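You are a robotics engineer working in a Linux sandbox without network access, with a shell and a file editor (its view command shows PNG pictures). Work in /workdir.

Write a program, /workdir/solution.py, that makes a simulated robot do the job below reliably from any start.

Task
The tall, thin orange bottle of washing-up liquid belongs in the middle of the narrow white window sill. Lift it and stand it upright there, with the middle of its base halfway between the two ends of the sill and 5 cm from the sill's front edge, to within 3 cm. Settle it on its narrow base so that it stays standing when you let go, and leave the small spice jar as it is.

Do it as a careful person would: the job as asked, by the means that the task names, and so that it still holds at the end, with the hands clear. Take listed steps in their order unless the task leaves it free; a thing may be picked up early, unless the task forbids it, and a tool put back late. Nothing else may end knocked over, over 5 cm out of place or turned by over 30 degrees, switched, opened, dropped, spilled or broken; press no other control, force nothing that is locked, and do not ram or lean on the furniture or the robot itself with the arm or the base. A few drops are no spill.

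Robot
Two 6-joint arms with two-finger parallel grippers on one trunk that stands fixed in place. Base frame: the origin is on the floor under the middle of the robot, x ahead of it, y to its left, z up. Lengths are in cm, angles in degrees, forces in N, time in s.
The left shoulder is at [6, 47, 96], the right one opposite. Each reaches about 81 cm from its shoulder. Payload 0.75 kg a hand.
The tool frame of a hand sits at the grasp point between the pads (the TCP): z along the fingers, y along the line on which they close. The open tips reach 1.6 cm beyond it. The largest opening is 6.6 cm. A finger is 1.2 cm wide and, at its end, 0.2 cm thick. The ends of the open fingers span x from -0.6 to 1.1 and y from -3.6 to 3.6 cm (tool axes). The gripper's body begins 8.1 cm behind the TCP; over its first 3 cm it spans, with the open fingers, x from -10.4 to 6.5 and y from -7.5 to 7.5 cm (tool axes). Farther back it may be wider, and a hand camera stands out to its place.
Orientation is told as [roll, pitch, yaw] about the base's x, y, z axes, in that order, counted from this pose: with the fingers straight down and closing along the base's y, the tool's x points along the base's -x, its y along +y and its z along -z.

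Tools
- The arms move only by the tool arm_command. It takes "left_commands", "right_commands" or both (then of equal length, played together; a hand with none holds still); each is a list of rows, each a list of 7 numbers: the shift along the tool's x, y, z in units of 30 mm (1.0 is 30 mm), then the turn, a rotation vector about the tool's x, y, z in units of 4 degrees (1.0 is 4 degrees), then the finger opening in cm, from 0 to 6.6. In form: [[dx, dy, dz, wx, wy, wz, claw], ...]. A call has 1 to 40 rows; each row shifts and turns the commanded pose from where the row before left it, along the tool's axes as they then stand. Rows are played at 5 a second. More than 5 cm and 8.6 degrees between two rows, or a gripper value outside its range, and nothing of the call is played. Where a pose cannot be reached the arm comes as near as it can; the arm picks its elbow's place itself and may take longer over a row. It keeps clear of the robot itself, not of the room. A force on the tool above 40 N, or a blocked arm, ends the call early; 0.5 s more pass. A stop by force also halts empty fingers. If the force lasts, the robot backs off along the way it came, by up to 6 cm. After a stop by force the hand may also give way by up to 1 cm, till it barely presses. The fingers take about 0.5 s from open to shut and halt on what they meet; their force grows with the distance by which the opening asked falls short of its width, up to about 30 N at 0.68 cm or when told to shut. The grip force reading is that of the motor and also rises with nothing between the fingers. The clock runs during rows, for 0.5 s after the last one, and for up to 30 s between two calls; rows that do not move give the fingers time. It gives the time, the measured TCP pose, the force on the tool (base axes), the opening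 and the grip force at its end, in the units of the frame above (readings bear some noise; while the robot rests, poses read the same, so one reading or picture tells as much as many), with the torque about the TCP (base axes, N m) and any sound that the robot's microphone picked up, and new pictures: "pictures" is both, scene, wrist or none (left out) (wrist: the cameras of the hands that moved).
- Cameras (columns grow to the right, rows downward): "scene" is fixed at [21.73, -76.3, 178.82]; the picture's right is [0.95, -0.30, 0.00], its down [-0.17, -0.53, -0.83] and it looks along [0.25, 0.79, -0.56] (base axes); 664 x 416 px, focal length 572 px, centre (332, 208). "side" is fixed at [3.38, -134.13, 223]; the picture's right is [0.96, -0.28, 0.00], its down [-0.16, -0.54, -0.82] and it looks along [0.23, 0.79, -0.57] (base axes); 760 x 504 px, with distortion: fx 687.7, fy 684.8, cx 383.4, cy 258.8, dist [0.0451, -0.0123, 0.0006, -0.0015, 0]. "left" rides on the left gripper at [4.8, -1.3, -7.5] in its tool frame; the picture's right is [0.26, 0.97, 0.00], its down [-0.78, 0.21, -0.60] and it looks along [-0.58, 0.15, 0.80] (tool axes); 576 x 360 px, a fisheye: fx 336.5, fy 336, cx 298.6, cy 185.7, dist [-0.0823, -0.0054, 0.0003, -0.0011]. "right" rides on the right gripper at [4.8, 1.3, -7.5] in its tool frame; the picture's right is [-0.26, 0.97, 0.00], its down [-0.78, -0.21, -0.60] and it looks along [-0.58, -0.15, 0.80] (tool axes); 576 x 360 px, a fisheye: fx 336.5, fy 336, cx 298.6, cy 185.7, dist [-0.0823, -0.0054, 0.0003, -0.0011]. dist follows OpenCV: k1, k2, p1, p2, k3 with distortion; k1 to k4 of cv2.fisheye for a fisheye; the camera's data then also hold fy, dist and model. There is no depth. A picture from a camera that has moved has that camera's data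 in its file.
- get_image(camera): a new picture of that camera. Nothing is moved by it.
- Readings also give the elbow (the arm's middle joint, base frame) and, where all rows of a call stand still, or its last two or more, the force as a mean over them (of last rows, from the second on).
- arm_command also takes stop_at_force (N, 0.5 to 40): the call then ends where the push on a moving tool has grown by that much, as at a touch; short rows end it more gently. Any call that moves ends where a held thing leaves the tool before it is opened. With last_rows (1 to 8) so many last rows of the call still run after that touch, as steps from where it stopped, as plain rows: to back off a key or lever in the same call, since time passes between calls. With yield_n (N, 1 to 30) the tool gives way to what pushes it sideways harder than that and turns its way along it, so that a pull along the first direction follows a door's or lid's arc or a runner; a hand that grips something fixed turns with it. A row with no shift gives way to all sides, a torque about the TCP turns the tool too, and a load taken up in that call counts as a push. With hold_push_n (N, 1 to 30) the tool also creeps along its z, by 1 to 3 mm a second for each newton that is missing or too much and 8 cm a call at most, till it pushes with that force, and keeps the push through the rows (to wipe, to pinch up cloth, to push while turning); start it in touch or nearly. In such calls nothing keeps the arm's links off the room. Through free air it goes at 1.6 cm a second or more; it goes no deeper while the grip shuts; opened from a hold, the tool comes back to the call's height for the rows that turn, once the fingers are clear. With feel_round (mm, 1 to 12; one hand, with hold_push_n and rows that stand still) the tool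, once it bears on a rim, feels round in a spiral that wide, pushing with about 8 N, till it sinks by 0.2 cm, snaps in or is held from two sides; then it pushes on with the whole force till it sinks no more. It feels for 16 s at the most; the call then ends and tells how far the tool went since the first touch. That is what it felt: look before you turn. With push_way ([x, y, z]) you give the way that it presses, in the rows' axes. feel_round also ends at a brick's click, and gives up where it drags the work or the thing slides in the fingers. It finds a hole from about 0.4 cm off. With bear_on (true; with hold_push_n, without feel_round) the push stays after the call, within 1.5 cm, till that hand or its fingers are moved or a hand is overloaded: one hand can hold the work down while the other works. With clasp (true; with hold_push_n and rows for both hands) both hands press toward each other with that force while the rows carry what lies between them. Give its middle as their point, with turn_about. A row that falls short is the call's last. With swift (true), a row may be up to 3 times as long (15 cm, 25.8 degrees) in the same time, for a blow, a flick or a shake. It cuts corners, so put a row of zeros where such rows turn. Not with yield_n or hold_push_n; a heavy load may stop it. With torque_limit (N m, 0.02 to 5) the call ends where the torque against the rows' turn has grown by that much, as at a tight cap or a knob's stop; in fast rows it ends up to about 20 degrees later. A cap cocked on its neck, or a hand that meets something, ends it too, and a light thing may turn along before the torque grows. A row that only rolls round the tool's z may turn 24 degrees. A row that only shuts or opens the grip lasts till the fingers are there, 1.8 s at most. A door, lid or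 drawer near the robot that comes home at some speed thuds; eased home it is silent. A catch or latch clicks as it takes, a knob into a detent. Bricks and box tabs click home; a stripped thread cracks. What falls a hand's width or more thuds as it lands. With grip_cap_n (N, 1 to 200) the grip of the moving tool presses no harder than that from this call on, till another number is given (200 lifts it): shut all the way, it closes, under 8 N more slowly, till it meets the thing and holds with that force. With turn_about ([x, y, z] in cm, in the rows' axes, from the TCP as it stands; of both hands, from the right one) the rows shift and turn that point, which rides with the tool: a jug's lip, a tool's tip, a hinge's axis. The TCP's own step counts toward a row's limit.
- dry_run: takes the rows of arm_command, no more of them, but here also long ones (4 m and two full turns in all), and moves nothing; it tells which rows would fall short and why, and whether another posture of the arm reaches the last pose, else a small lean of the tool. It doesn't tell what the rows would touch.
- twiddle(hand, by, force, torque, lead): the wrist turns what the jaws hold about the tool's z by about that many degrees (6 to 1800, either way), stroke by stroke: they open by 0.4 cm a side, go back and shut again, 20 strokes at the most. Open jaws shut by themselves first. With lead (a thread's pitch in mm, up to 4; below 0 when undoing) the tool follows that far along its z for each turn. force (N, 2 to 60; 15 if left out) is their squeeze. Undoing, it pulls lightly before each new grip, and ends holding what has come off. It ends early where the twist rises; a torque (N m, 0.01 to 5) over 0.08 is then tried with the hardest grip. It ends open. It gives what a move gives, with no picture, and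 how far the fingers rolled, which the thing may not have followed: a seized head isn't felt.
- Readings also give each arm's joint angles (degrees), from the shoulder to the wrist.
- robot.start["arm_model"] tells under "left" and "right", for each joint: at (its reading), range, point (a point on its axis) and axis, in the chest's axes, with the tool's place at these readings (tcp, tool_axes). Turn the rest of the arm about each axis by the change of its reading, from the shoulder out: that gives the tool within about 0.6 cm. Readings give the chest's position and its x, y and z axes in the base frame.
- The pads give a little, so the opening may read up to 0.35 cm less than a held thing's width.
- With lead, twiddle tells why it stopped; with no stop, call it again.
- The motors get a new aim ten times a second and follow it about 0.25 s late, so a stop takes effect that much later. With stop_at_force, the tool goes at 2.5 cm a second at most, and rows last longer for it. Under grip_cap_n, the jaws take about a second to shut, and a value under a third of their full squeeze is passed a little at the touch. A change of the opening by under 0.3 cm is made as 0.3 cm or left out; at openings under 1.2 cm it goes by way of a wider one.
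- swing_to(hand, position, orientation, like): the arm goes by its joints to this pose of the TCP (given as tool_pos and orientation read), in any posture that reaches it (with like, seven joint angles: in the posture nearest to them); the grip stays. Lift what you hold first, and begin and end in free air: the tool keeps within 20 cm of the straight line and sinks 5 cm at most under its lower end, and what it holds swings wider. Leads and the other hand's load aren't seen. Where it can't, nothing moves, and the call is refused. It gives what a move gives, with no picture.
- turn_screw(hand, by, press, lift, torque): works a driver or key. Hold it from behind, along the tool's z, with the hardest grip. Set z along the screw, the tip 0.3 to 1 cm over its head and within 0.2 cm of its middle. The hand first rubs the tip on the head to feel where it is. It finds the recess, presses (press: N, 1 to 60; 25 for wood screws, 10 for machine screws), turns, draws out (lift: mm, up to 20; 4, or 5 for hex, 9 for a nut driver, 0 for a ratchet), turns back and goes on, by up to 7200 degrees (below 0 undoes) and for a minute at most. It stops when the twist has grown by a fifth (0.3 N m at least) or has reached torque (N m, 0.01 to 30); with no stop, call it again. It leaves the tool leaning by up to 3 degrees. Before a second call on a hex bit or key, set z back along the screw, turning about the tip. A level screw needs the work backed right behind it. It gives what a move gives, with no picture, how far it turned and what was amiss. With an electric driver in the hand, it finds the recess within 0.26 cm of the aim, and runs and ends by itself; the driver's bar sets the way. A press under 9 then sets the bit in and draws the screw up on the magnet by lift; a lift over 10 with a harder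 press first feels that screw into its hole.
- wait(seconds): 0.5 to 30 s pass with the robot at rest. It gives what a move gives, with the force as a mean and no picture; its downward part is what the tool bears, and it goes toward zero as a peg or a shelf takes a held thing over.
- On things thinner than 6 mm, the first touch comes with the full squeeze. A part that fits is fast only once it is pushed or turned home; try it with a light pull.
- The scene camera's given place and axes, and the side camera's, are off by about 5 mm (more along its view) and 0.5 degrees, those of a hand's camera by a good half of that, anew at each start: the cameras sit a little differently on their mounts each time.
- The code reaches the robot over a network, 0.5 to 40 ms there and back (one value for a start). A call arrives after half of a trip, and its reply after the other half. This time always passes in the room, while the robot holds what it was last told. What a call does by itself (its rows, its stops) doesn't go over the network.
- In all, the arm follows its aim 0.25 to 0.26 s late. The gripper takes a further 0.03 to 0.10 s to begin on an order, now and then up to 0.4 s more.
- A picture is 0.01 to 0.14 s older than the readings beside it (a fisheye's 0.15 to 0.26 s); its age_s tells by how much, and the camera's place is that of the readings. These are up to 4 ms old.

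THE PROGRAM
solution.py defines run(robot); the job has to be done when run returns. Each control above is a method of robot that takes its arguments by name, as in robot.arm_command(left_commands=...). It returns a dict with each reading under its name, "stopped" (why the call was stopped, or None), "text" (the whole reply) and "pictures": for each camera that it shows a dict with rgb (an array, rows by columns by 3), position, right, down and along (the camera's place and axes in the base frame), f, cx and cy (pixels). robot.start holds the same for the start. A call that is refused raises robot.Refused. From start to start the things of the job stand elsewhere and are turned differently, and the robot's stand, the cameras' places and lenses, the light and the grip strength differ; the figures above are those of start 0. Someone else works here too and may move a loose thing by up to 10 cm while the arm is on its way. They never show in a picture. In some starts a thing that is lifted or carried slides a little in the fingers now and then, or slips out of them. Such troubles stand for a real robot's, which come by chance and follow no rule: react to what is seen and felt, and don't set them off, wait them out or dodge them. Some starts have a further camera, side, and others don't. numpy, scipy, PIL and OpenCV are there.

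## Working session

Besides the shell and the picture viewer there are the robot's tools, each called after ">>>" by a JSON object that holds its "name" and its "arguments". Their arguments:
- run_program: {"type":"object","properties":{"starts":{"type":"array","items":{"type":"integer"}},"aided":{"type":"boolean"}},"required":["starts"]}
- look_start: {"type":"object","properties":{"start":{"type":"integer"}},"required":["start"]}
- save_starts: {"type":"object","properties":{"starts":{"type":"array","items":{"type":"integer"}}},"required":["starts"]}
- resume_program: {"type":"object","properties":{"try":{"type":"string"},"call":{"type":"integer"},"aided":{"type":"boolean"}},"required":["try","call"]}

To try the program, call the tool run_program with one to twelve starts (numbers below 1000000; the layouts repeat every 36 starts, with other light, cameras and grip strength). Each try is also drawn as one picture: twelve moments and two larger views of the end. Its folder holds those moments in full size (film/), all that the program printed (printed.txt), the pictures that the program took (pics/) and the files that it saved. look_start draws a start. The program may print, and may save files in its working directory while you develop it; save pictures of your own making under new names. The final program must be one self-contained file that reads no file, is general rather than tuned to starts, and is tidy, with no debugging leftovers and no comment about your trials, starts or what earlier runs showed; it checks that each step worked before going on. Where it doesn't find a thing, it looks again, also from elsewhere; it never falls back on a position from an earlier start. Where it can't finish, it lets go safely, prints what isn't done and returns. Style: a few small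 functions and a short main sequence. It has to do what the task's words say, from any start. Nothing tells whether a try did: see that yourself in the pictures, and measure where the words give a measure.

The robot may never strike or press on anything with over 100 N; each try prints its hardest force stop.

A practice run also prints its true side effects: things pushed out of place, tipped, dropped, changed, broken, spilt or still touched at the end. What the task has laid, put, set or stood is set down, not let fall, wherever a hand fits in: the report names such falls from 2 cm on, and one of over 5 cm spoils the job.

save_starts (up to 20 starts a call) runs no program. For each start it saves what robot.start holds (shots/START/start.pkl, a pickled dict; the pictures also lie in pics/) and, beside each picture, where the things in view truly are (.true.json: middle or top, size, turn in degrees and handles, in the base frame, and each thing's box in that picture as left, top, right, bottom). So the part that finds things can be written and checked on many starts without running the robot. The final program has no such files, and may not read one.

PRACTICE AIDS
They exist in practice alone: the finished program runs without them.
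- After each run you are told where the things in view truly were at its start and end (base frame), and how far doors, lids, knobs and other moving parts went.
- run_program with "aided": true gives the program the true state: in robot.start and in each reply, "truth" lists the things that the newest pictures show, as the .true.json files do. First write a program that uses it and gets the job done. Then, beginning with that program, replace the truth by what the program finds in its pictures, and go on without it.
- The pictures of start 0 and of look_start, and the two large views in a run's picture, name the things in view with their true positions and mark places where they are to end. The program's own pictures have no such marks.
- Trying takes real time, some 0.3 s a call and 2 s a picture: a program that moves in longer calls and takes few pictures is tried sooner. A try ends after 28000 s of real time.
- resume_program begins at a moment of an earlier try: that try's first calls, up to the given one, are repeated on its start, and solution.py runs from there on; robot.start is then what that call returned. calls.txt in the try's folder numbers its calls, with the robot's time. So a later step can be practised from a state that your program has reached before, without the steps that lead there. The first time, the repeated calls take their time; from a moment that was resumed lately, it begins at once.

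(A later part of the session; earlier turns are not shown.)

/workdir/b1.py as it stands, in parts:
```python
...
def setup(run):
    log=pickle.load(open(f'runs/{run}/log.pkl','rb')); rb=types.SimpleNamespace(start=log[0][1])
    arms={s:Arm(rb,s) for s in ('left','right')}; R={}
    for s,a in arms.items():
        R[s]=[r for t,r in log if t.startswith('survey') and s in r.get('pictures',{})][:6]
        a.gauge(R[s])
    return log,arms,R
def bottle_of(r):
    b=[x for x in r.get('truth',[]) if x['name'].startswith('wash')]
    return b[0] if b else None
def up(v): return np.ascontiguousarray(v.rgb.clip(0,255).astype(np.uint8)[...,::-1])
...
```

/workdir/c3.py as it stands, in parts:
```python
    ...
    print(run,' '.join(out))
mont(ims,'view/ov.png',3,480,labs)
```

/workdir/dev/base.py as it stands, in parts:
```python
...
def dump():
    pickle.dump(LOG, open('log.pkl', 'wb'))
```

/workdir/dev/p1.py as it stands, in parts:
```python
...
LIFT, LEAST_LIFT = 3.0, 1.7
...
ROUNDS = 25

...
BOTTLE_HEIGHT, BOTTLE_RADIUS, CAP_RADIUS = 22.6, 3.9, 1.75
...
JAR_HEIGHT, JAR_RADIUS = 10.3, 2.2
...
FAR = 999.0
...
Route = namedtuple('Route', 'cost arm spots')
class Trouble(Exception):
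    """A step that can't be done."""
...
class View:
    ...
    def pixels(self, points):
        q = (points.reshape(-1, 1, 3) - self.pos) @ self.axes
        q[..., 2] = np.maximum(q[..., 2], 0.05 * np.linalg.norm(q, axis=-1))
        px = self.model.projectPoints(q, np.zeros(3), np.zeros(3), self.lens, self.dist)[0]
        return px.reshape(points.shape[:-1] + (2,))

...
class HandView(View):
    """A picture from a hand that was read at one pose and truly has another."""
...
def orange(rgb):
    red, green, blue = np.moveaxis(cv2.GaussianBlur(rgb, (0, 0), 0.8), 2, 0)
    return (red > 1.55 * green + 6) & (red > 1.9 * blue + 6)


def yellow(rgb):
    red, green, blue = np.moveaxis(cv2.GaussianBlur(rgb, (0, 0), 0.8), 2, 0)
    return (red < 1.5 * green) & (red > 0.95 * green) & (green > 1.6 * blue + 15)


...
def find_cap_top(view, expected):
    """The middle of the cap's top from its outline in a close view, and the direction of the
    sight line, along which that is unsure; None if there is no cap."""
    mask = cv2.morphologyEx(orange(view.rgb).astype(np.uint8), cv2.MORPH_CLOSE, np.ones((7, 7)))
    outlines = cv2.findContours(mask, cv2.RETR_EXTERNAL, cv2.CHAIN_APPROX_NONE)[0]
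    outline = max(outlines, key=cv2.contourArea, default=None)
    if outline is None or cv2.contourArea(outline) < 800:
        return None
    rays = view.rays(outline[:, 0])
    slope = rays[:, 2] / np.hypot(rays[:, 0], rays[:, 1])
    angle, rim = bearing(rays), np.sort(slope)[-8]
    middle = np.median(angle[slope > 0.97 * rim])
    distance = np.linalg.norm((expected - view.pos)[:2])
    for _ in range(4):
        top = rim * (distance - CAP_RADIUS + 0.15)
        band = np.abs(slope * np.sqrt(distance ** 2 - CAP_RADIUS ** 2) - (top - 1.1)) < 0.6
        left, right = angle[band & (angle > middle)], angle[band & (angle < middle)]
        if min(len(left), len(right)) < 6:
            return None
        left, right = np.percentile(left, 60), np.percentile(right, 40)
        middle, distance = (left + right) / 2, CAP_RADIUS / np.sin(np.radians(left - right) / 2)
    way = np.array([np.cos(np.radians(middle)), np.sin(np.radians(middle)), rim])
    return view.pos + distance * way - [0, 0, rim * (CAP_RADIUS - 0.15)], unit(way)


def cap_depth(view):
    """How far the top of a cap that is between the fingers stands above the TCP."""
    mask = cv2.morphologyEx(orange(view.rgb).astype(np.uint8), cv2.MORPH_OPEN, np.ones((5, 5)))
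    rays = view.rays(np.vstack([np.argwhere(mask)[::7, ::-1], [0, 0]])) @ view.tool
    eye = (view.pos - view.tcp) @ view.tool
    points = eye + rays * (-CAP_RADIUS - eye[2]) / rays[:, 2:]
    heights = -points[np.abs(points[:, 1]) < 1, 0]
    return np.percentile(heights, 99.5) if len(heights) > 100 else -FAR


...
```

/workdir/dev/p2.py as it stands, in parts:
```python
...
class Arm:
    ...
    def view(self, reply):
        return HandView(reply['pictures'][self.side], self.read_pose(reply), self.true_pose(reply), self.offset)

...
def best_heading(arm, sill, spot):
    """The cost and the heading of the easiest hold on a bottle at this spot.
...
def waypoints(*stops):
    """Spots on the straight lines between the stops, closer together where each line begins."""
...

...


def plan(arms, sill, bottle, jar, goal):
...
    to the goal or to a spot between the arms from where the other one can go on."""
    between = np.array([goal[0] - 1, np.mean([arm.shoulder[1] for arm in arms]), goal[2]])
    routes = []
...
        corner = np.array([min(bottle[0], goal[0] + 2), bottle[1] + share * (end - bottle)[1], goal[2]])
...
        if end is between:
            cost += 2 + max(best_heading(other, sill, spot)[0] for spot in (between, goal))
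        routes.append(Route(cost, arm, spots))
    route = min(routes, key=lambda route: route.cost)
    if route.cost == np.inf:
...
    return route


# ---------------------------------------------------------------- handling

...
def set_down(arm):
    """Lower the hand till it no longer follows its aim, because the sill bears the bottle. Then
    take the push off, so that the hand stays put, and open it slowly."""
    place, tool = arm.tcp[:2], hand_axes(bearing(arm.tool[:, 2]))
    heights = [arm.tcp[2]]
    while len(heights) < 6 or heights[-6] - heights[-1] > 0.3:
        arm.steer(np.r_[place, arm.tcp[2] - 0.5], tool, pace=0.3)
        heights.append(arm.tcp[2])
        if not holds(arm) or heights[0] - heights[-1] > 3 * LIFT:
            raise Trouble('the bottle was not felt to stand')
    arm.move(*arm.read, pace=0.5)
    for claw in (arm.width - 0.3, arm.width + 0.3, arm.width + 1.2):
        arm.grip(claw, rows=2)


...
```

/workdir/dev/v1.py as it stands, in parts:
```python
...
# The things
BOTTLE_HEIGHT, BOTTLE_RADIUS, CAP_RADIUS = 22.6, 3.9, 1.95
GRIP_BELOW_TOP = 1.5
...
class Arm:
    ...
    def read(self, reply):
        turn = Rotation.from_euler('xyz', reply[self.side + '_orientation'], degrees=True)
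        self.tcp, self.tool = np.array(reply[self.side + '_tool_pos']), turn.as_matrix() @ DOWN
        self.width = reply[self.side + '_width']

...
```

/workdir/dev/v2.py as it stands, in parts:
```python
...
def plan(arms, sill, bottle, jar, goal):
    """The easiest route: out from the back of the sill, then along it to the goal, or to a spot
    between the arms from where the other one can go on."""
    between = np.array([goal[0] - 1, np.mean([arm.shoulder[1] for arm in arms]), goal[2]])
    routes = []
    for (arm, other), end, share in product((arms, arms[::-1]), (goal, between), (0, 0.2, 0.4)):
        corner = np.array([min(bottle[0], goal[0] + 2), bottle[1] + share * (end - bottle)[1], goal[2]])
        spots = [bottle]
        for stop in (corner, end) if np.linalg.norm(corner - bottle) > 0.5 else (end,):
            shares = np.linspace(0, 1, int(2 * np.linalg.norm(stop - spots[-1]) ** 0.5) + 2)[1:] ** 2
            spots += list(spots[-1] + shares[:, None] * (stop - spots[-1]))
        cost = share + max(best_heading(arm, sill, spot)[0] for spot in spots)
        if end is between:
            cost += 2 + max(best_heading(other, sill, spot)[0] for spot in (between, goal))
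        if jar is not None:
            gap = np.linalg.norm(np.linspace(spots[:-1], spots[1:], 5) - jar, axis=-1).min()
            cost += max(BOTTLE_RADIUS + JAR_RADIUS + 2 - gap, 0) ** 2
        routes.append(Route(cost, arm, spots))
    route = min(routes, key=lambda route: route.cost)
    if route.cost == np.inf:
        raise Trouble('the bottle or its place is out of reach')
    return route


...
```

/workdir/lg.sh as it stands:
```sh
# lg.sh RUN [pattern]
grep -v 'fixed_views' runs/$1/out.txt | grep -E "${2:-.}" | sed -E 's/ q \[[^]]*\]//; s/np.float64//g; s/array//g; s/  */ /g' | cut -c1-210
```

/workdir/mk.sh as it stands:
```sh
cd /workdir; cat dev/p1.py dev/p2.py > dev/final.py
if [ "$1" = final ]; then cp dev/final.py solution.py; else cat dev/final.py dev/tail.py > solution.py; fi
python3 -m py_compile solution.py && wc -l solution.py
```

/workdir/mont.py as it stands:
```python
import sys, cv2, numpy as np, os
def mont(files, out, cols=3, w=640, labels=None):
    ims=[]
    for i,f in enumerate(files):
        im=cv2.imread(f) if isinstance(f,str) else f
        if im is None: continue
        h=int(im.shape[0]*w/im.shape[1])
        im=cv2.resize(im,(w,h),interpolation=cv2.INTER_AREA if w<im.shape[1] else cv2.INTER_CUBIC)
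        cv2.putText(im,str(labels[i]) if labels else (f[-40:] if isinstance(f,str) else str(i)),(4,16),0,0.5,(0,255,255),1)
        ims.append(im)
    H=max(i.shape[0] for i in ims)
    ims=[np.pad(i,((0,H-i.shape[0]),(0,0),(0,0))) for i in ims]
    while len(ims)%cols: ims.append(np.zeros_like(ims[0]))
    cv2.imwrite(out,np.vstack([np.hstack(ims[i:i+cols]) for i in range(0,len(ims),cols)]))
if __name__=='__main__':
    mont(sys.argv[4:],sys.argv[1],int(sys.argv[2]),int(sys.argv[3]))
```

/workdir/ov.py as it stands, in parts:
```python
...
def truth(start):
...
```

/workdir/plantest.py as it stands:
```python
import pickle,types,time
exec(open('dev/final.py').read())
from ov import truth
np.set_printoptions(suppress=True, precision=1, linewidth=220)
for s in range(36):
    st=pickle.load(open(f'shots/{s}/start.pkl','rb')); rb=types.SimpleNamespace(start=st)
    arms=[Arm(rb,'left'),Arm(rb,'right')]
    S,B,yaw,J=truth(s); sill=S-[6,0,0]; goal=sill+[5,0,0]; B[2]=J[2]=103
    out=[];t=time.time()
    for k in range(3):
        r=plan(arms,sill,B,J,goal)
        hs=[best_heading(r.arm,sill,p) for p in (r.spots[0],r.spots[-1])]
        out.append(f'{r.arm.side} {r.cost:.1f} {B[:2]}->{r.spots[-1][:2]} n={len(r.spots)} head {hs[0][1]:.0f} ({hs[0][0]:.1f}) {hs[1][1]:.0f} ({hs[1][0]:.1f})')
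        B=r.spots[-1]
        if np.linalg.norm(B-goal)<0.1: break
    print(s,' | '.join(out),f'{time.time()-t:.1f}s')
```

```bash
cd /workdir && python3 - <<'EOF'
p1=open('dev/p1.py').read(); p2=open('dev/p2.py').read()
def rep(s,a,b):
    assert s.count(a)==1,(a,s.count(a)); return s.replace(a,b)
if 'jar_cost' not in p2:
    p1=rep(p1,"LONGEST_STEP = 4.0\n","LONGEST_STEP, DETOUR = 4.0, 10.0\n")
    a,b=p2.index('def plan('),p2.index('# ---------------------------------------------------------------- handling')
    p2=p2[:a]+'''def jar_cost(spots, jar):
    """Nothing for a route that keeps well clear of the jar, infinite for one that runs into it."""
    gaps = [FAR] if jar is None else np.linalg.norm(spots - jar, axis=1)
    touching = BOTTLE_RADIUS + JAR_RADIUS
    return np.inf if min(gaps) < min(touching, gaps[0] - 0.5) else max(touching + 2 - min(gaps), 0) ** 2


def plan(arms, sill, bottle, jar, goal):
    """The easiest route: out from the back of the sill, then along it, if need be round the jar,
    to the goal or to a spot between the arms from where the other one can go on."""
    between = np.array([goal[0] - 1, np.mean([arm.shoulder[1] for arm in arms]), goal[2]])
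    routes = []
    for (arm, other), end, share, detour in product((arms, arms[::-1]), (goal, between), (0, 0.2, 0.4), (0, DETOUR)):
        corner = np.array([min(bottle[0], goal[0] + 2), bottle[1] + share * (end - bottle)[1], goal[2]])
        spots = waypoints(bottle, corner - [detour, 0, 0], end - [detour, 0, 0], end)
        cost = share + 2 * detour + jar_cost(spots, jar) + max(best_heading(arm, sill, spot)[0] for spot in spots)
        if end is between:
            cost += 2 + max(best_heading(other, sill, spot)[0] for spot in (between, goal))
        routes.append(Route(cost, arm, spots))
    route = min(routes, key=lambda route: route.cost)
    if route.cost == np.inf:
        raise Trouble('there is no clear way within reach from the bottle to its place')
    return route


'''+p2[b:]
    p2=rep(p2,"heights[0] - heights[-1] > JAR_HEIGHT + 2 * LIFT","heights[0] - heights[-1] > 3 * LIFT")
    open('dev/p1.py','w').write(p1); open('dev/p2.py','w').write(p2)
EOF
sh mk.sh; python3 plantest.py | awk '{print $1,$2,$3,$NF}' | tr '\n' ';'; cat > d5.py <<'EOF'
import sys,re,glob,numpy as np
from ov import truth
E=[]
for a in sys.argv[1:]:
  for run in sorted(glob.glob(f'runs/{a}')):
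    J=truth(int(run.split('start')[1])%36)[3]
    for l in open(run+'/out.txt'):
        if '>> locate' in l:
            v=re.findall(r'array\(\[([^\]]*)\]',l)
            E.append((round(np.linalg.norm((np.array(v[1].split(','),float)-J)[:2]),1) if len(v)>1 else -1,run[5:]))
E.sort(); print(len(E),E[:3],E[-6:])
EOF
echo; python3 d5.py '01[12356]_*'
```

```text
683 solution.py
0 left 2.3 0.5s;1 left 2.0 0.4s;2 right 0.0 0.2s;3 right 0.0 0.2s;4 left 0.1 0.3s;5 left 2.0 0.5s;6 left 0.1 0.3s;7 left 2.0 0.4s;8 left 2.3 0.4s;9 right 0.0 0.2s;10 left 0.0 0.2s;11 left 0.1 0.2s;12 right 1.0 0.2s;13 left 0.1 0.2s;14 left 2.0 0.4s;15 left 0.0 0.2s;16 left 2.0 0.4s;17 left 2.0 0.4s;18 left 0.0 0.1s;19 left 2.0 0.4s;20 left 0.0 0.2s;21 left 0.1 0.2s;22 right 0.0 0.2s;23 left 0.0 0.2s;24 left 2.0 0.4s;25 left 0.0 0.2s;26 right 0.0 0.2s;27 left 2.0 0.4s;28 right 2.5 0.2s;29 left 2.0 0.4s;30 right 0.0 0.2s;31 left 0.0 0.2s;32 right 0.0 0.2s;33 left 2.0 0.4s;34 left 0.1 0.2s;35 left 0.1 0.2s;
111 [(np.float64(0.0), '011_start3'), (np.float64(0.1), '011_start0'), (np.float64(0.1), '011_start3')] [(np.float64(2.8), '015_start32'), (np.float64(2.9), '012_start17'), (np.float64(2.9), '015_start6'), (np.float64(3.0), '012_start22'), (np.float64(3.0), '012_start24'), (np.float64(4.7), '012_start17')]
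```

```bash
cd /workdir && sh mk.sh; cat >> solution.py <<'EOF'
_loc=locate; _n=[]
def locate(robot, arms, sill, near):
    b,j=_loc(robot,arms,sill,near)
    if not _n: _n.append(np.array([sill[0]+4,b[1]-10,b[2]]))
    return b,_n[0]
EOF
```

```text
683 solution.py
```

>>> {"name": "run_program", "arguments": {"starts": [11,7], "aided": true}}

```text
start 11: the program ran to its end; ended at 178 s after 147 calls; force stops 0; side effects: dish soap is still touched; dish soap/cap is still touched; picture: runs/017_start11/film.png
truly, at the start (base frame, cm): washing-up liquid middle [42.8, 10.1, 114.1], turned 60.0 degrees; fourth window sill top [40.0, -10.0, 103.0], turned -90.0 degrees; lid middle [38.0, 23.1, 112.4], turned 90.0 degrees; spice jar middle [38.0, 23.1, 108.0], turned 90.0 degrees; lid middle [42.8, 10.1, 124.4], turned 60.0 degrees; second window handle middle [42.9, -14.4, 142.7], turned to 0.0 degrees (shut 0.0, open 90.0)
truly, at the end (base frame, cm): washing-up liquid middle [28.0, -10.5, 80.4], turned 38.0 degrees; fourth window sill top [40.0, -10.0, 103.0], turned -90.0 degrees; lid middle [28.1, -10.4, 90.7], turned 38.0 degrees; spice jar middle [38.0, 23.1, 108.0], turned 90.0 degrees; second window handle middle [42.9, -14.4, 142.7], turned to 0.0 degrees (shut 0.0, open 90.0); lid middle [38.0, 23.1, 112.4], turned 90.0 degrees
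truly, parts that move: second window handle turns from 0 (shut) to 90 (open) degrees: 0 at the start, 0 to 0 on the way, 0 at the end
Starting over: the bottle has slid in the fingers.
Not done: the left hand could not be drawn back.

start 7: the program ran to its end; ended at 236 s after 197 calls; force stops 0; side effects: none; picture: runs/017_start7/film.png
truly, at the start (base frame, cm): washing-up liquid middle [47.1, 23.4, 114.1], turned -93.0 degrees; fourth window sill top [45.0, -10.0, 103.0], turned -90.0 degrees; lid middle [43.0, 46.4, 112.4], turned 90.0 degrees; spice jar middle [43.0, 46.4, 108.0], turned 90.0 degrees; lid middle [47.1, 23.4, 124.4], turned -93.0 degrees
truly, at the end (base frame, cm): washing-up liquid middle [44.3, -10.4, 114.1], turned -122.0 degrees; fourth window sill top [45.0, -10.0, 103.0], turned -90.0 degrees; lid middle [43.0, 46.4, 112.4], turned 90.0 degrees; spice jar middle [43.0, 46.4, 108.0], turned 90.0 degrees; lid middle [44.3, -10.4, 124.4], turned -122.0 degrees; second window handle middle [47.9, -14.4, 142.7], turned to 0.0 degrees (shut 0.0, open 90.0)
truly, parts that move: second window handle turns from 0 (shut) to 90 (open) degrees: 0 at the start, 0 to 0 on the way, 0 at the end
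Starting over: the right arm was stopped: stopped in row 3 (right hand): the held thing left the tool; the commanded pose is now the measured one.
Done: the bottle stands 0.3 cm from its place.
```

```bash
cd /workdir && sh mk.sh final; R=$(ls runs | tail -1 | cut -c1-3); for r in runs/${R}_*; do grep 'carry' $r/out.txt | sed -E 's/.*\(\[([^]]*)\].*/\1/' | tr '\n' '|'; echo; done | cut -c1-900; sed -n '1,62p' solution.py
```

```text
631 solution.py
42.8, 10.0, 116.0|42.8, 9.8, 116.6|42.7, 9.7, 116.8|41.7, 9.7, 117.2|39.9, 10.2, 117.4|37.7, 10.1, 117.1|35.5, 10.1, 117.5|32.1, 10.0, 117.3|30.8, 10.3, 117.3|30.8, 10.2, 117.4|30.8, 9.1, 117.8|30.6, 7.1, 117.1|30.3, 5.2, 117.3|30.2, 2.6, 117.1|29.6, -0.3, 117.2|29.2, -4.0, 117.3|28.8, -7.9, 117.2|28.6, -10.3, 117.2|
47.3, 23.2, 116.1|47.3, 23.2, 116.7|47.2, 23.0, 116.8|45.7, 23.2, 117.4|44.1, 23.4, 117.5|42.1, 23.2, 117.2|39.6, 23.3, 117.3|36.5, 23.2, 117.4|35.9, 23.3, 117.1|35.8, 23.1, 117.2|35.6, 22.4, 117.3|35.6, 20.4, 117.1|35.4, 18.2, 117.2|35.1, 15.9, 117.1|34.7, 12.8, 117.1|34.4, 9.4, 117.1|33.9, 5.4, 117.0|33.3, 1.5, 116.9|33.2, 0.0, 117.1|33.5, -0.2, 117.2|34.6, -0.1, 117.1|36.3, 0.0, 117.1|38.1, 0.0, 117.1|40.7, -0.1, 116.9|43.2, 0.1, 117.1|43.3, 0.1, 117.0|43.5, 0.1, 115.9|43.6, 0.1, 116.7|43.8, 0.1, 117.1|44.0, -1.1, 115.8|43.8, -3.0, 114.2|44.0, -2.9, 115.9|44.1, -3.0, 116.6|44.3, -3.0, 116.7|44.2, -4.0, 116.4|44.4, -6.2, 117.1|44.1, -8.0, 117.3|44.5, -10.1, 117.2|44.4, -10.3, 117.1|
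"""Stand the orange bottle of washing-up liquid in the middle of the window sill.

The sill's front edge and its two ends are measured in the pictures. The bottle is taken by its
round cap with a level hand, carried low over the sill and set down by feel; where one arm can't
reach both places, it is stood in between for the other. Lengths are in cm, angles in degrees.
"""
from collections import namedtuple
from contextlib import suppress
from itertools import product

import cv2
import numpy as np
from scipy.ndimage import gaussian_filter1d
from scipy.optimize import least_squares
from scipy.spatial.transform import Rotation

# The job
FROM_EDGE = 5.0
CLOSE_ENOUGH = 1.5
MOVED = 2.5  # a bottle seen this far from where it was has been moved
LIFT, LEAST_LIFT = 3.0, 1.7
LONGEST_STEP, DETOUR = 4.0, 10.0
ROUNDS = 25

# The things
BOTTLE_HEIGHT, BOTTLE_RADIUS, CAP_RADIUS = 22.6, 3.9, 1.75
GRIP_BELOW_TOP, GRIP_LEEWAY = 2.1, 0.9
JAR_HEIGHT, JAR_RADIUS = 10.3, 2.2
SILL_THICKNESS, SILL_LENGTH = 2.5, 128.8
FAR = 999.0
WINDOW = np.array([  # boxes to keep clear of, from the middle of the sill's front edge
    [[19.0, -FAR, -FAR], [FAR, FAR, FAR]],    # glass
    [[14.2, -FAR, -FAR], [FAR, 3.4, FAR]],    # mullion
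    [[12.2, -FAR, -FAR], [FAR, -1.0, FAR]],   # sash
    [[14.2, 56.5, -FAR], [FAR, FAR, FAR]],    # frame
    [[6.0, 62.0, -FAR], [FAR, FAR, FAR]],     # wall, left
    [[6.0, -FAR, -FAR], [FAR, -62.0, FAR]],   # wall, right
    [[7.0, -5.5, 31.0], [FAR, -3.1, 46.0]]])  # handle

# The robot; points are in the tool's axes, for the finger on the +y side
OPEN = 6.6
HAND_LENGTH, EASY_REACH, FULL_REACH = 20.0, 56.0, 59.0
MIRROR = np.array([1, -1, 1])
FINGER_CORNER = np.array([0.75, 3.33, 1.6])
FINGER = np.array([FINGER_CORNER, [-0.6, 3.3, 1.6], [-3.0, 3.3, -5.5], [-3.0, 9.0, -7.0],
                   [2.2, 7.0, -6.0], [2.0, 3.3, -3.0]])
HAND = np.array([[0, 3.6, 1.6], [0, 4.6, -1], [0, 5.8, -4], [-3.5, 7.5, -8.1], [-10.4, 2.5, -8.1]])
HAND = np.vstack([HAND, HAND * MIRROR])

DOWN = np.diag([-1.0, 1.0, -1.0])
HIGH, MIDDLE, LOW = (70, 129), (52, 121), (45, 112)  # dip and height of a drawn-in hand
SWEEPS = (  # perches and outward headings from which to look at the sill, till it is found
    ((HIGH, -45), (HIGH, -10), (HIGH, 30), (LOW, 45), (LOW, 5), (LOW, -40)),
    ((MIDDLE, -60), (MIDDLE, -20), (MIDDLE, 20), (MIDDLE, 55)),
    ((LOW, 60), (LOW, 25), (LOW, -20), (HIGH, 10)))
SEARCH = (  # perches from which to look for the bottle, and how far left of where it is expected
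    (MIDDLE, 0), (MIDDLE, 0), (LOW, 0), (MIDDLE, 20), (MIDDLE, -20), (LOW, 40), (LOW, -40), (MIDDLE, 0))
JOINT_DOUBT = np.radians([1, 1, 1, 1, 3, 3, 3])

Route = namedtuple('Route', 'cost arm spots')
```

```bash
cd /workdir && sh lg.sh 017_start11 'carry|cap_depth' | tail -8; cat > c5.py <<'EOF'
from b1 import *
log,arms,R=setup(sys.argv[1])
idx=[i for i,(t,r) in enumerate(log) if t.startswith('carry')][-2:]
ims=[]
for i in idx:
    r=log[i][1]; c=[c for c in r['pictures'] if c in arms][0]; v=arms[c].view(r)
    ims+=[up(v),np.repeat(orange(v.rgb)[...,None],3,2).astype(np.uint8)*255]; print(i,cap_depth(v))
mont(ims,'view/ov.png',4,400)
EOF
python3 c5.py 017_start11
```

```text
70 carry.steer.move l t 93.3 tcp [ 30.7 -0.4 126.3] sag -1.4 tilt 0.3 F 21 w 3.55 32 [([29.6, -0.3, 117.2], 42.0, 0)]
 >> cap_depth 2.2
71 carry.steer.move l t 94.7 tcp [ 30.4 -4.1 126.3] sag -1.4 tilt 0.1 F 24 w 3.53 32 [([29.2, -4.0, 117.3], 40.0, 0)]
 >> cap_depth 2.15
72 carry.steer.move l t 96.3 tcp [ 30.1 -8. 126.2] sag -1.6 tilt 0.1 F 25 w 3.53 33 [([28.8, -7.9, 117.2], 38.0, 0)]
 >> cap_depth 1.77
73 carry.steer.move l t 97.6 tcp [ 29.9 -10.5 126.2] sag -1.7 tilt 0.3 F 23 w 3.53 32 [([28.6, -10.3, 117.2], 37.0, 0)]
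 >> cap_depth 1.02
72 1.7679392243173735
73 1.0209613654521925
```

View /workdir/view/ov.png

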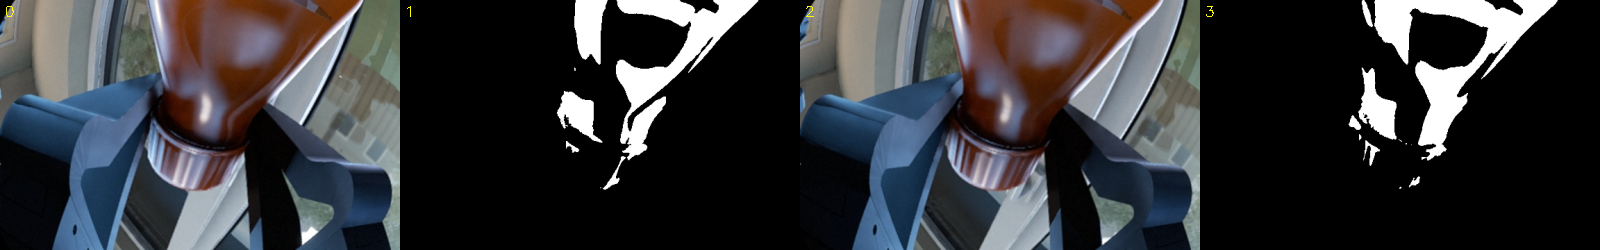

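```bash
cd /workdir && cat > c6.py <<'EOF'
from b1 import *
def work(run):
    log,arms,R=setup(run); out=[]
    for i,(t,r) in enumerate(log):
        for c in r.get('pictures',{}):
            if c in arms and t.startswith(('carry','grasp')) and bottle_of(r):
                v=arms[c].view(r); b=bottle_of(r)['centre']; v.rgb=v.rgb.astype(np.uint8)
                out.append((run,i,t,r[c+'_width'],np.array(b)+[0,0,11.5],v.__dict__|{'model':None}))
    return out
runs=[r[5:] for a in sys.argv[1:] for r in sorted(glob.glob(f'runs/{a}*')) if os.path.exists(r+'/log.pkl')]
with Pool(2) as p: D=sum(p.map(work,runs),[])
pickle.dump(D,open('closeups.pkl','wb')); print(len(D))
EOF
python3 c6.py 011 012 013 015 016 017; cat > c7.py <<'EOF'
from b1 import *
def load():
    D=[]
    for run,i,t,w,top,d in pickle.load(open('closeups.pkl','rb')):
        v=HandView.__new__(HandView); v.__dict__=d; v.model=cv2.fisheye; v.u8=v.rgb; D.append((run,i,t,w,top,v))
    return D
if __name__=='__main__':
    D=load(); rows=[]
    for run,i,t,w,top,v in D:
        if not 3<w<4: continue
        a,x=np.meshgrid(np.radians(np.arange(-50,51,10)),np.arange(-1.7,-0.3,0.2))
        P=v.tcp+np.stack([x,1.8*np.sin(a),-1.8*np.cos(a)],-1).reshape(-1,3)@v.tool.T
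        px=v.pixels(P).round().astype(int); m=orange(v.u8.astype(np.float32))
        if abs(top[2]-v.tcp[2]-1.8)<1.2: rows.append((m[px[:,1].clip(0,359),px[:,0]].mean(),run,i,v))
    rows.sort(key=lambda r:r[0]); print(len(rows),np.percentile([r[0] for r in rows],[1,5,10,25,50]))
    ims=[];labs=[];seen={}
    for c,run,i,v in rows:
        if seen.get(run,0)<1 and len(ims)<16:
            seen[run]=1; im=up(v)[120:,120:480]; lab=cv2.cvtColor(cv2.GaussianBlur(im,(0,0),1.2),cv2.COLOR_BGR2LAB)[...,1].astype(float)
            ims+=[im,cv2.applyColorMap(((lab-118)*7).clip(0,255).astype(np.uint8),cv2.COLORMAP_JET)]; labs+=[f'{run} {i} {c:.2f}','']
    mont(ims,'view/ov.png',4,360,labs)
EOF
python3 c7.py
```

```text
1148
723 [0.35 0.6  0.65 0.73 0.79]
```

View /workdir/view/ov.png

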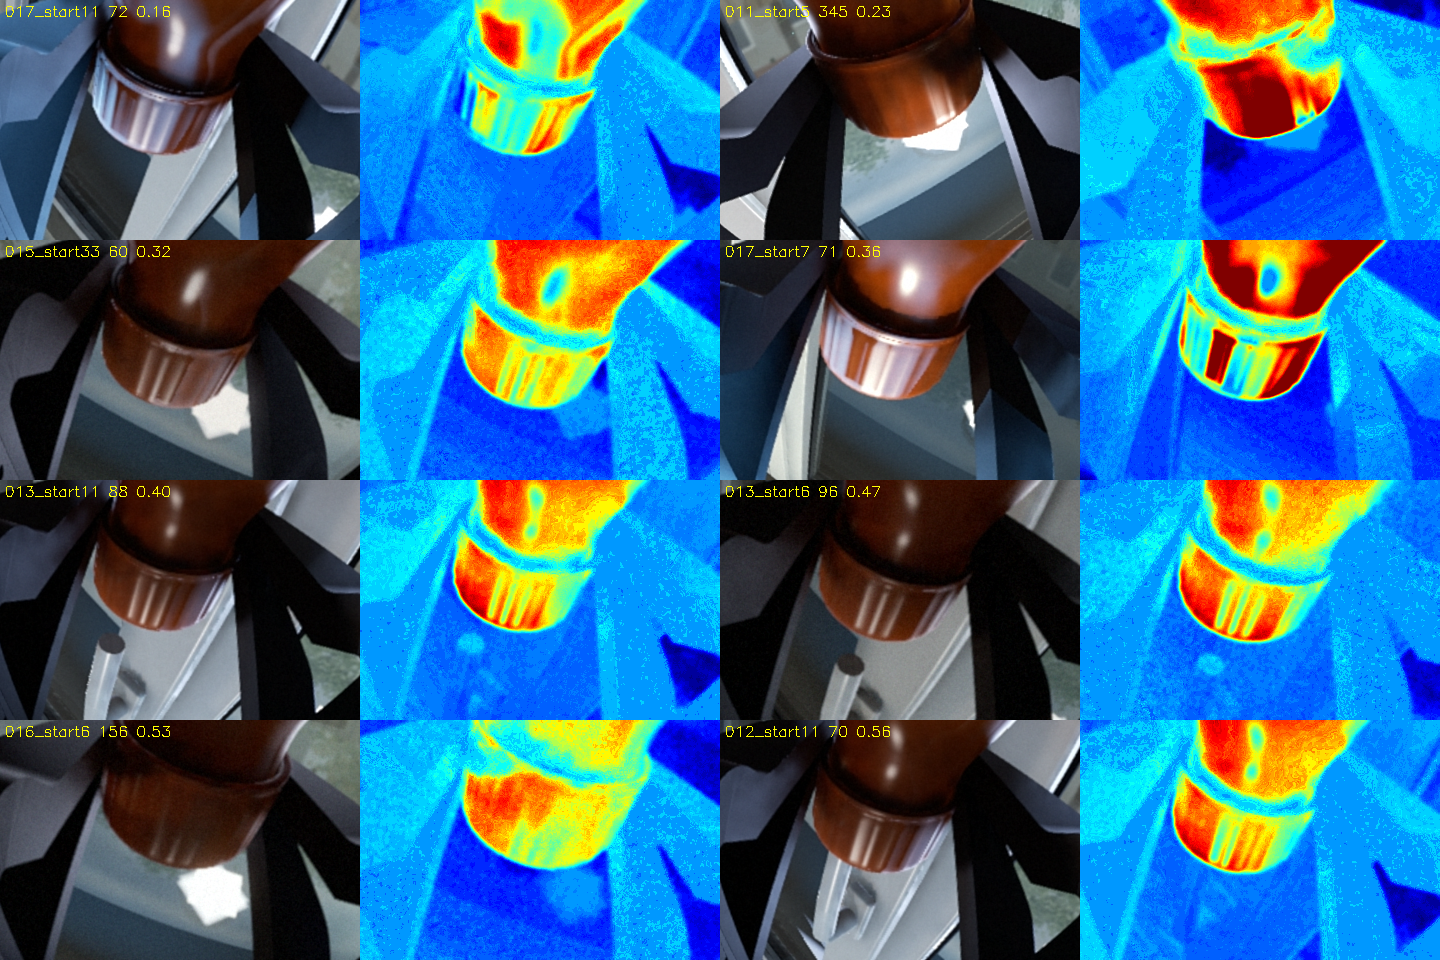

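```bash
cd /workdir && cat > c8.py <<'EOF'
from c7 import *
import b1
D=load(); old=orange
def make(T):
    def f(rgb):
        if T is None: return old(rgb)
        a=cv2.cvtColor(cv2.GaussianBlur(rgb,(0,0),1.2)/255,cv2.COLOR_RGB2LAB)[...,1]
        return old(rgb)|(a>np.percentile(a,30)+T)
    return f
def work(T):
    b1.orange=make(T); H={}; A=[]; bad=[]
    for run,i,t,w,top,v in D:
        v.rgb=v.u8.astype(np.float32)
        if 3<w<4:
            if abs(top[2]-v.tcp[2]-1.8)<1.2: H.setdefault(run,[]).append((b1.cap_depth(v),i))
        elif w>6 and t.startswith('grasp') and not run.startswith(('013','016')):
            o=b1.find_cap_top(v,top)
            if o is None: bad.append((run,i)); continue
            e=o[0]-top; al=e@o[1]; A.append((np.linalg.norm(top-v.pos),al,np.linalg.norm(e-al*o[1]),run,i))
        v.rgb=None
    d=np.array([x[0] for h in H.values() for x in h]); R=np.array([a[:3] for a in A]); near=R[:,0]<14
    odd=[(r,i,round(x,1)) for r,h in H.items() for x,i in h if abs(x-2.1)>0.45]
    return f"T={T} depth {np.percentile(d,[0,1,5,50,95,100])} {odd[:6]}\n   none {bad} along near {R[near,1].mean():.2f} {R[near,1].std():.2f} max {abs(R[near,1]).max():.1f} far {R[~near,1].mean():.2f} {R[~near,1].std():.2f} max {abs(R[~near,1]).max():.1f} perp {R[:,2].mean():.2f} max {R[:,2].max():.1f}"
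with Pool(2) as p:
    for s in p.map(work,[None,9,11,13,15,18]): print(s.replace('np.float64',''))
EOF
python3 c8.py
```

```text
T=None depth [0.7  1.57 1.82 2.06 2.45 2.68] [('011_start5', 345, (0.7)), ('012_start14', 109, (2.6)), ('012_start14', 110, (2.6)), ('012_start14', 111, (2.6)), ('012_start14', 112, (2.7)), ('012_start14', 113, (2.6))]
   none [] along near 1.02 1.87 max 9.0 far 0.02 0.84 max 4.1 perp 0.37 max 1.1
T=9 depth [0.75 2.01 2.05 2.23 2.56 2.77] [('011_start5', 345, (0.8)), ('012_start14', 109, (2.7)), ('012_start14', 110, (2.8)), ('012_start14', 111, (2.7)), ('012_start14', 112, (2.8)), ('012_start14', 113, (2.7))]
   none [] along near -0.79 0.43 max 1.8 far -1.78 0.52 max 3.3 perp 0.38 max 1.0
T=11 depth [0.75 1.98 2.02 2.2  2.53 2.76] [('011_start5', 345, (0.7)), ('012_start14', 109, (2.6)), ('012_start14', 110, (2.7)), ('012_start14', 111, (2.7)), ('012_start14', 112, (2.7)), ('012_start14', 113, (2.7))]
   none [] along near -0.68 0.45 max 1.7 far -1.57 0.53 max 3.1 perp 0.37 max 1.0
T=13 depth [0.73 1.95 1.99 2.18 2.53 2.73] [('011_start5', 345, (0.7)), ('012_start14', 109, (2.6)), ('012_start14', 110, (2.7)), ('012_start14', 111, (2.7)), ('012_start14', 112, (2.7)), ('012_start14', 113, (2.7))]
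   none [] along near -0.51 0.61 max 2.8 far -1.36 0.54 max 2.9 perp 0.37 max 1.0
T=15 depth [0.72 1.91 1.96 2.15 2.51 2.72] [('011_start5', 345, (0.7)), ('012_start14', 109, (2.6)), ('012_start14', 110, (2.7)), ('012_start14', 111, (2.6)), ('012_start14', 112, (2.7)), ('012_start14', 113, (2.7))]
   none [] along near -0.38 0.61 max 2.7 far -1.16 0.57 max 2.7 perp 0.36 max 1.0
T=18 depth [0.72 1.62 1.89 2.1  2.5  2.7 ] [('011_start5', 345, (0.7)), ('012_start14', 109, (2.6)), ('012_start14', 110, (2.7)), ('012_start14', 111, (2.6)), ('012_start14', 112, (2.7)), ('012_start14', 113, (2.7))]
   none [] along near -0.08 0.75 max 3.8 far -0.83 0.62 max 2.3 perp 0.36 max 1.0
```

```bash
cd /workdir && python3 - <<'EOF'
p1=open('dev/p1.py').read(); p2=open('dev/p2.py').read()
def rep(s,a,b):
    assert s.count(a)==1,(a,s.count(a)); return s.replace(a,b)
if 'close_up_mask' not in p1:
    p1=rep(p1,"LONGEST_STEP, DETOUR = 4.0, 10.0\n","LONGEST_STEP = 4.0\n")
    p1=rep(p1,"22.6, 3.9, 1.75","22.6, 3.9, 1.9")
    p1=rep(p1,'''def yellow(rgb):''','''def close_up_mask(rgb):
    """The bottle in a close view, where glare leaves parts of it merely redder than the room."""
    redness = cv2.cvtColor(cv2.GaussianBlur(rgb, (0, 0), 1.2) / 255, cv2.COLOR_RGB2LAB)[..., 1]
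    mask = orange(rgb) | (redness > np.percentile(redness, 30) + 11)
    mask = cv2.morphologyEx(mask.astype(np.uint8), cv2.MORPH_OPEN, np.ones((3, 3)))
    return cv2.morphologyEx(mask, cv2.MORPH_CLOSE, np.ones((11, 11)))


def yellow(rgb):''')
    p1=rep(p1,"""    mask = cv2.morphologyEx(orange(view.rgb).astype(np.uint8), cv2.MORPH_CLOSE, np.ones((7, 7)))
    outlines = cv2.findContours(mask, cv2.RETR_EXTERNAL, cv2.CHAIN_APPROX_NONE)[0]
""","""    outlines = cv2.findContours(close_up_mask(view.rgb), cv2.RETR_EXTERNAL, cv2.CHAIN_APPROX_NONE)[0]
""")
    p1=rep(p1,"""    mask = cv2.morphologyEx(orange(view.rgb).astype(np.uint8), cv2.MORPH_OPEN, np.ones((5, 5)))
    rays = view.rays(np.vstack([np.argwhere(mask)[::7, ::-1], [0, 0]])) @ view.tool
""","""    pixels = np.argwhere(close_up_mask(view.rgb))[::7, ::-1]
    if len(pixels) < 100:
        return -FAR
    rays = view.rays(pixels) @ view.tool
""")
    p2=rep(p2,"then along it, if need be round the jar,\n    to the goal or to a spot between the arms from where the other one can go on.","then along it to the goal, or to a spot\n    between the arms from where the other one can go on.")
    p2=rep(p2,"for (arm, other), end, share, detour in product((arms, arms[::-1]), (goal, between), (0, 0.2, 0.4), (0, DETOUR)):","for (arm, other), end, share in product((arms, arms[::-1]), (goal, between), (0, 0.2, 0.4)):")
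    p2=rep(p2,"waypoints(bottle, corner - [detour, 0, 0], end - [detour, 0, 0], end)","waypoints(bottle, corner, end)")
    p2=rep(p2,"share + 2 * detour + jar_cost","share + jar_cost")
    open('dev/p1.py','w').write(p1); open('dev/p2.py','w').write(p2)
EOF
sh mk.sh final; sed -i 's/\[None,9,11,13,15,18\]/[None]/' c8.py; python3 c8.py; python3 b1.py 012 015 | tail -6
```

```text
640 solution.py
T=None depth [0.58 1.81 1.86 2.03 2.37 2.55] [('011_start5', 345, (0.6)), ('012_start14', 115, (2.6)), ('016_start6', 156, (1.2))]
   none [] along near 0.24 0.42 max 1.2 far -0.09 0.51 max 1.4 perp 0.35 max 1.0
0 7.6 47 single [-0.05 -0.    0.24] [0.51 0.44 0.47] fused [-3.53  0.74  5.42] [5.28 1.09 7.86] jump 16.3
7.6 9.5 40 single [-0.15  0.02  0.18] [0.25 0.38 0.34] fused [-2.91  0.83  4.77] [5.43 1.44 8.67] jump 16.3
9.5 12 37 single [ 0.   -0.01  0.04] [0.2  0.38 0.34] fused [-2.74  1.25  5.07] [5.09 2.07 8.98] jump 15.6
12 16 42 single [ 0.05 -0.   -0.13] [0.21 0.37 0.42] fused [-2.04  1.7   4.29] [4.28 3.1  8.56] jump 18.4
16 22 45 single [ 0.1  -0.02 -0.08] [0.23 0.41 0.5 ] fused [-0.9   2.16  3.07] [2.12 4.12 6.29] jump 23.0
22 40 4 single [-0.06 -0.13  0.02] [0.05 0.07 0.47] fused [-0.06 -0.13  0.02] [0.05 0.08 0.47] jump 1.0
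```

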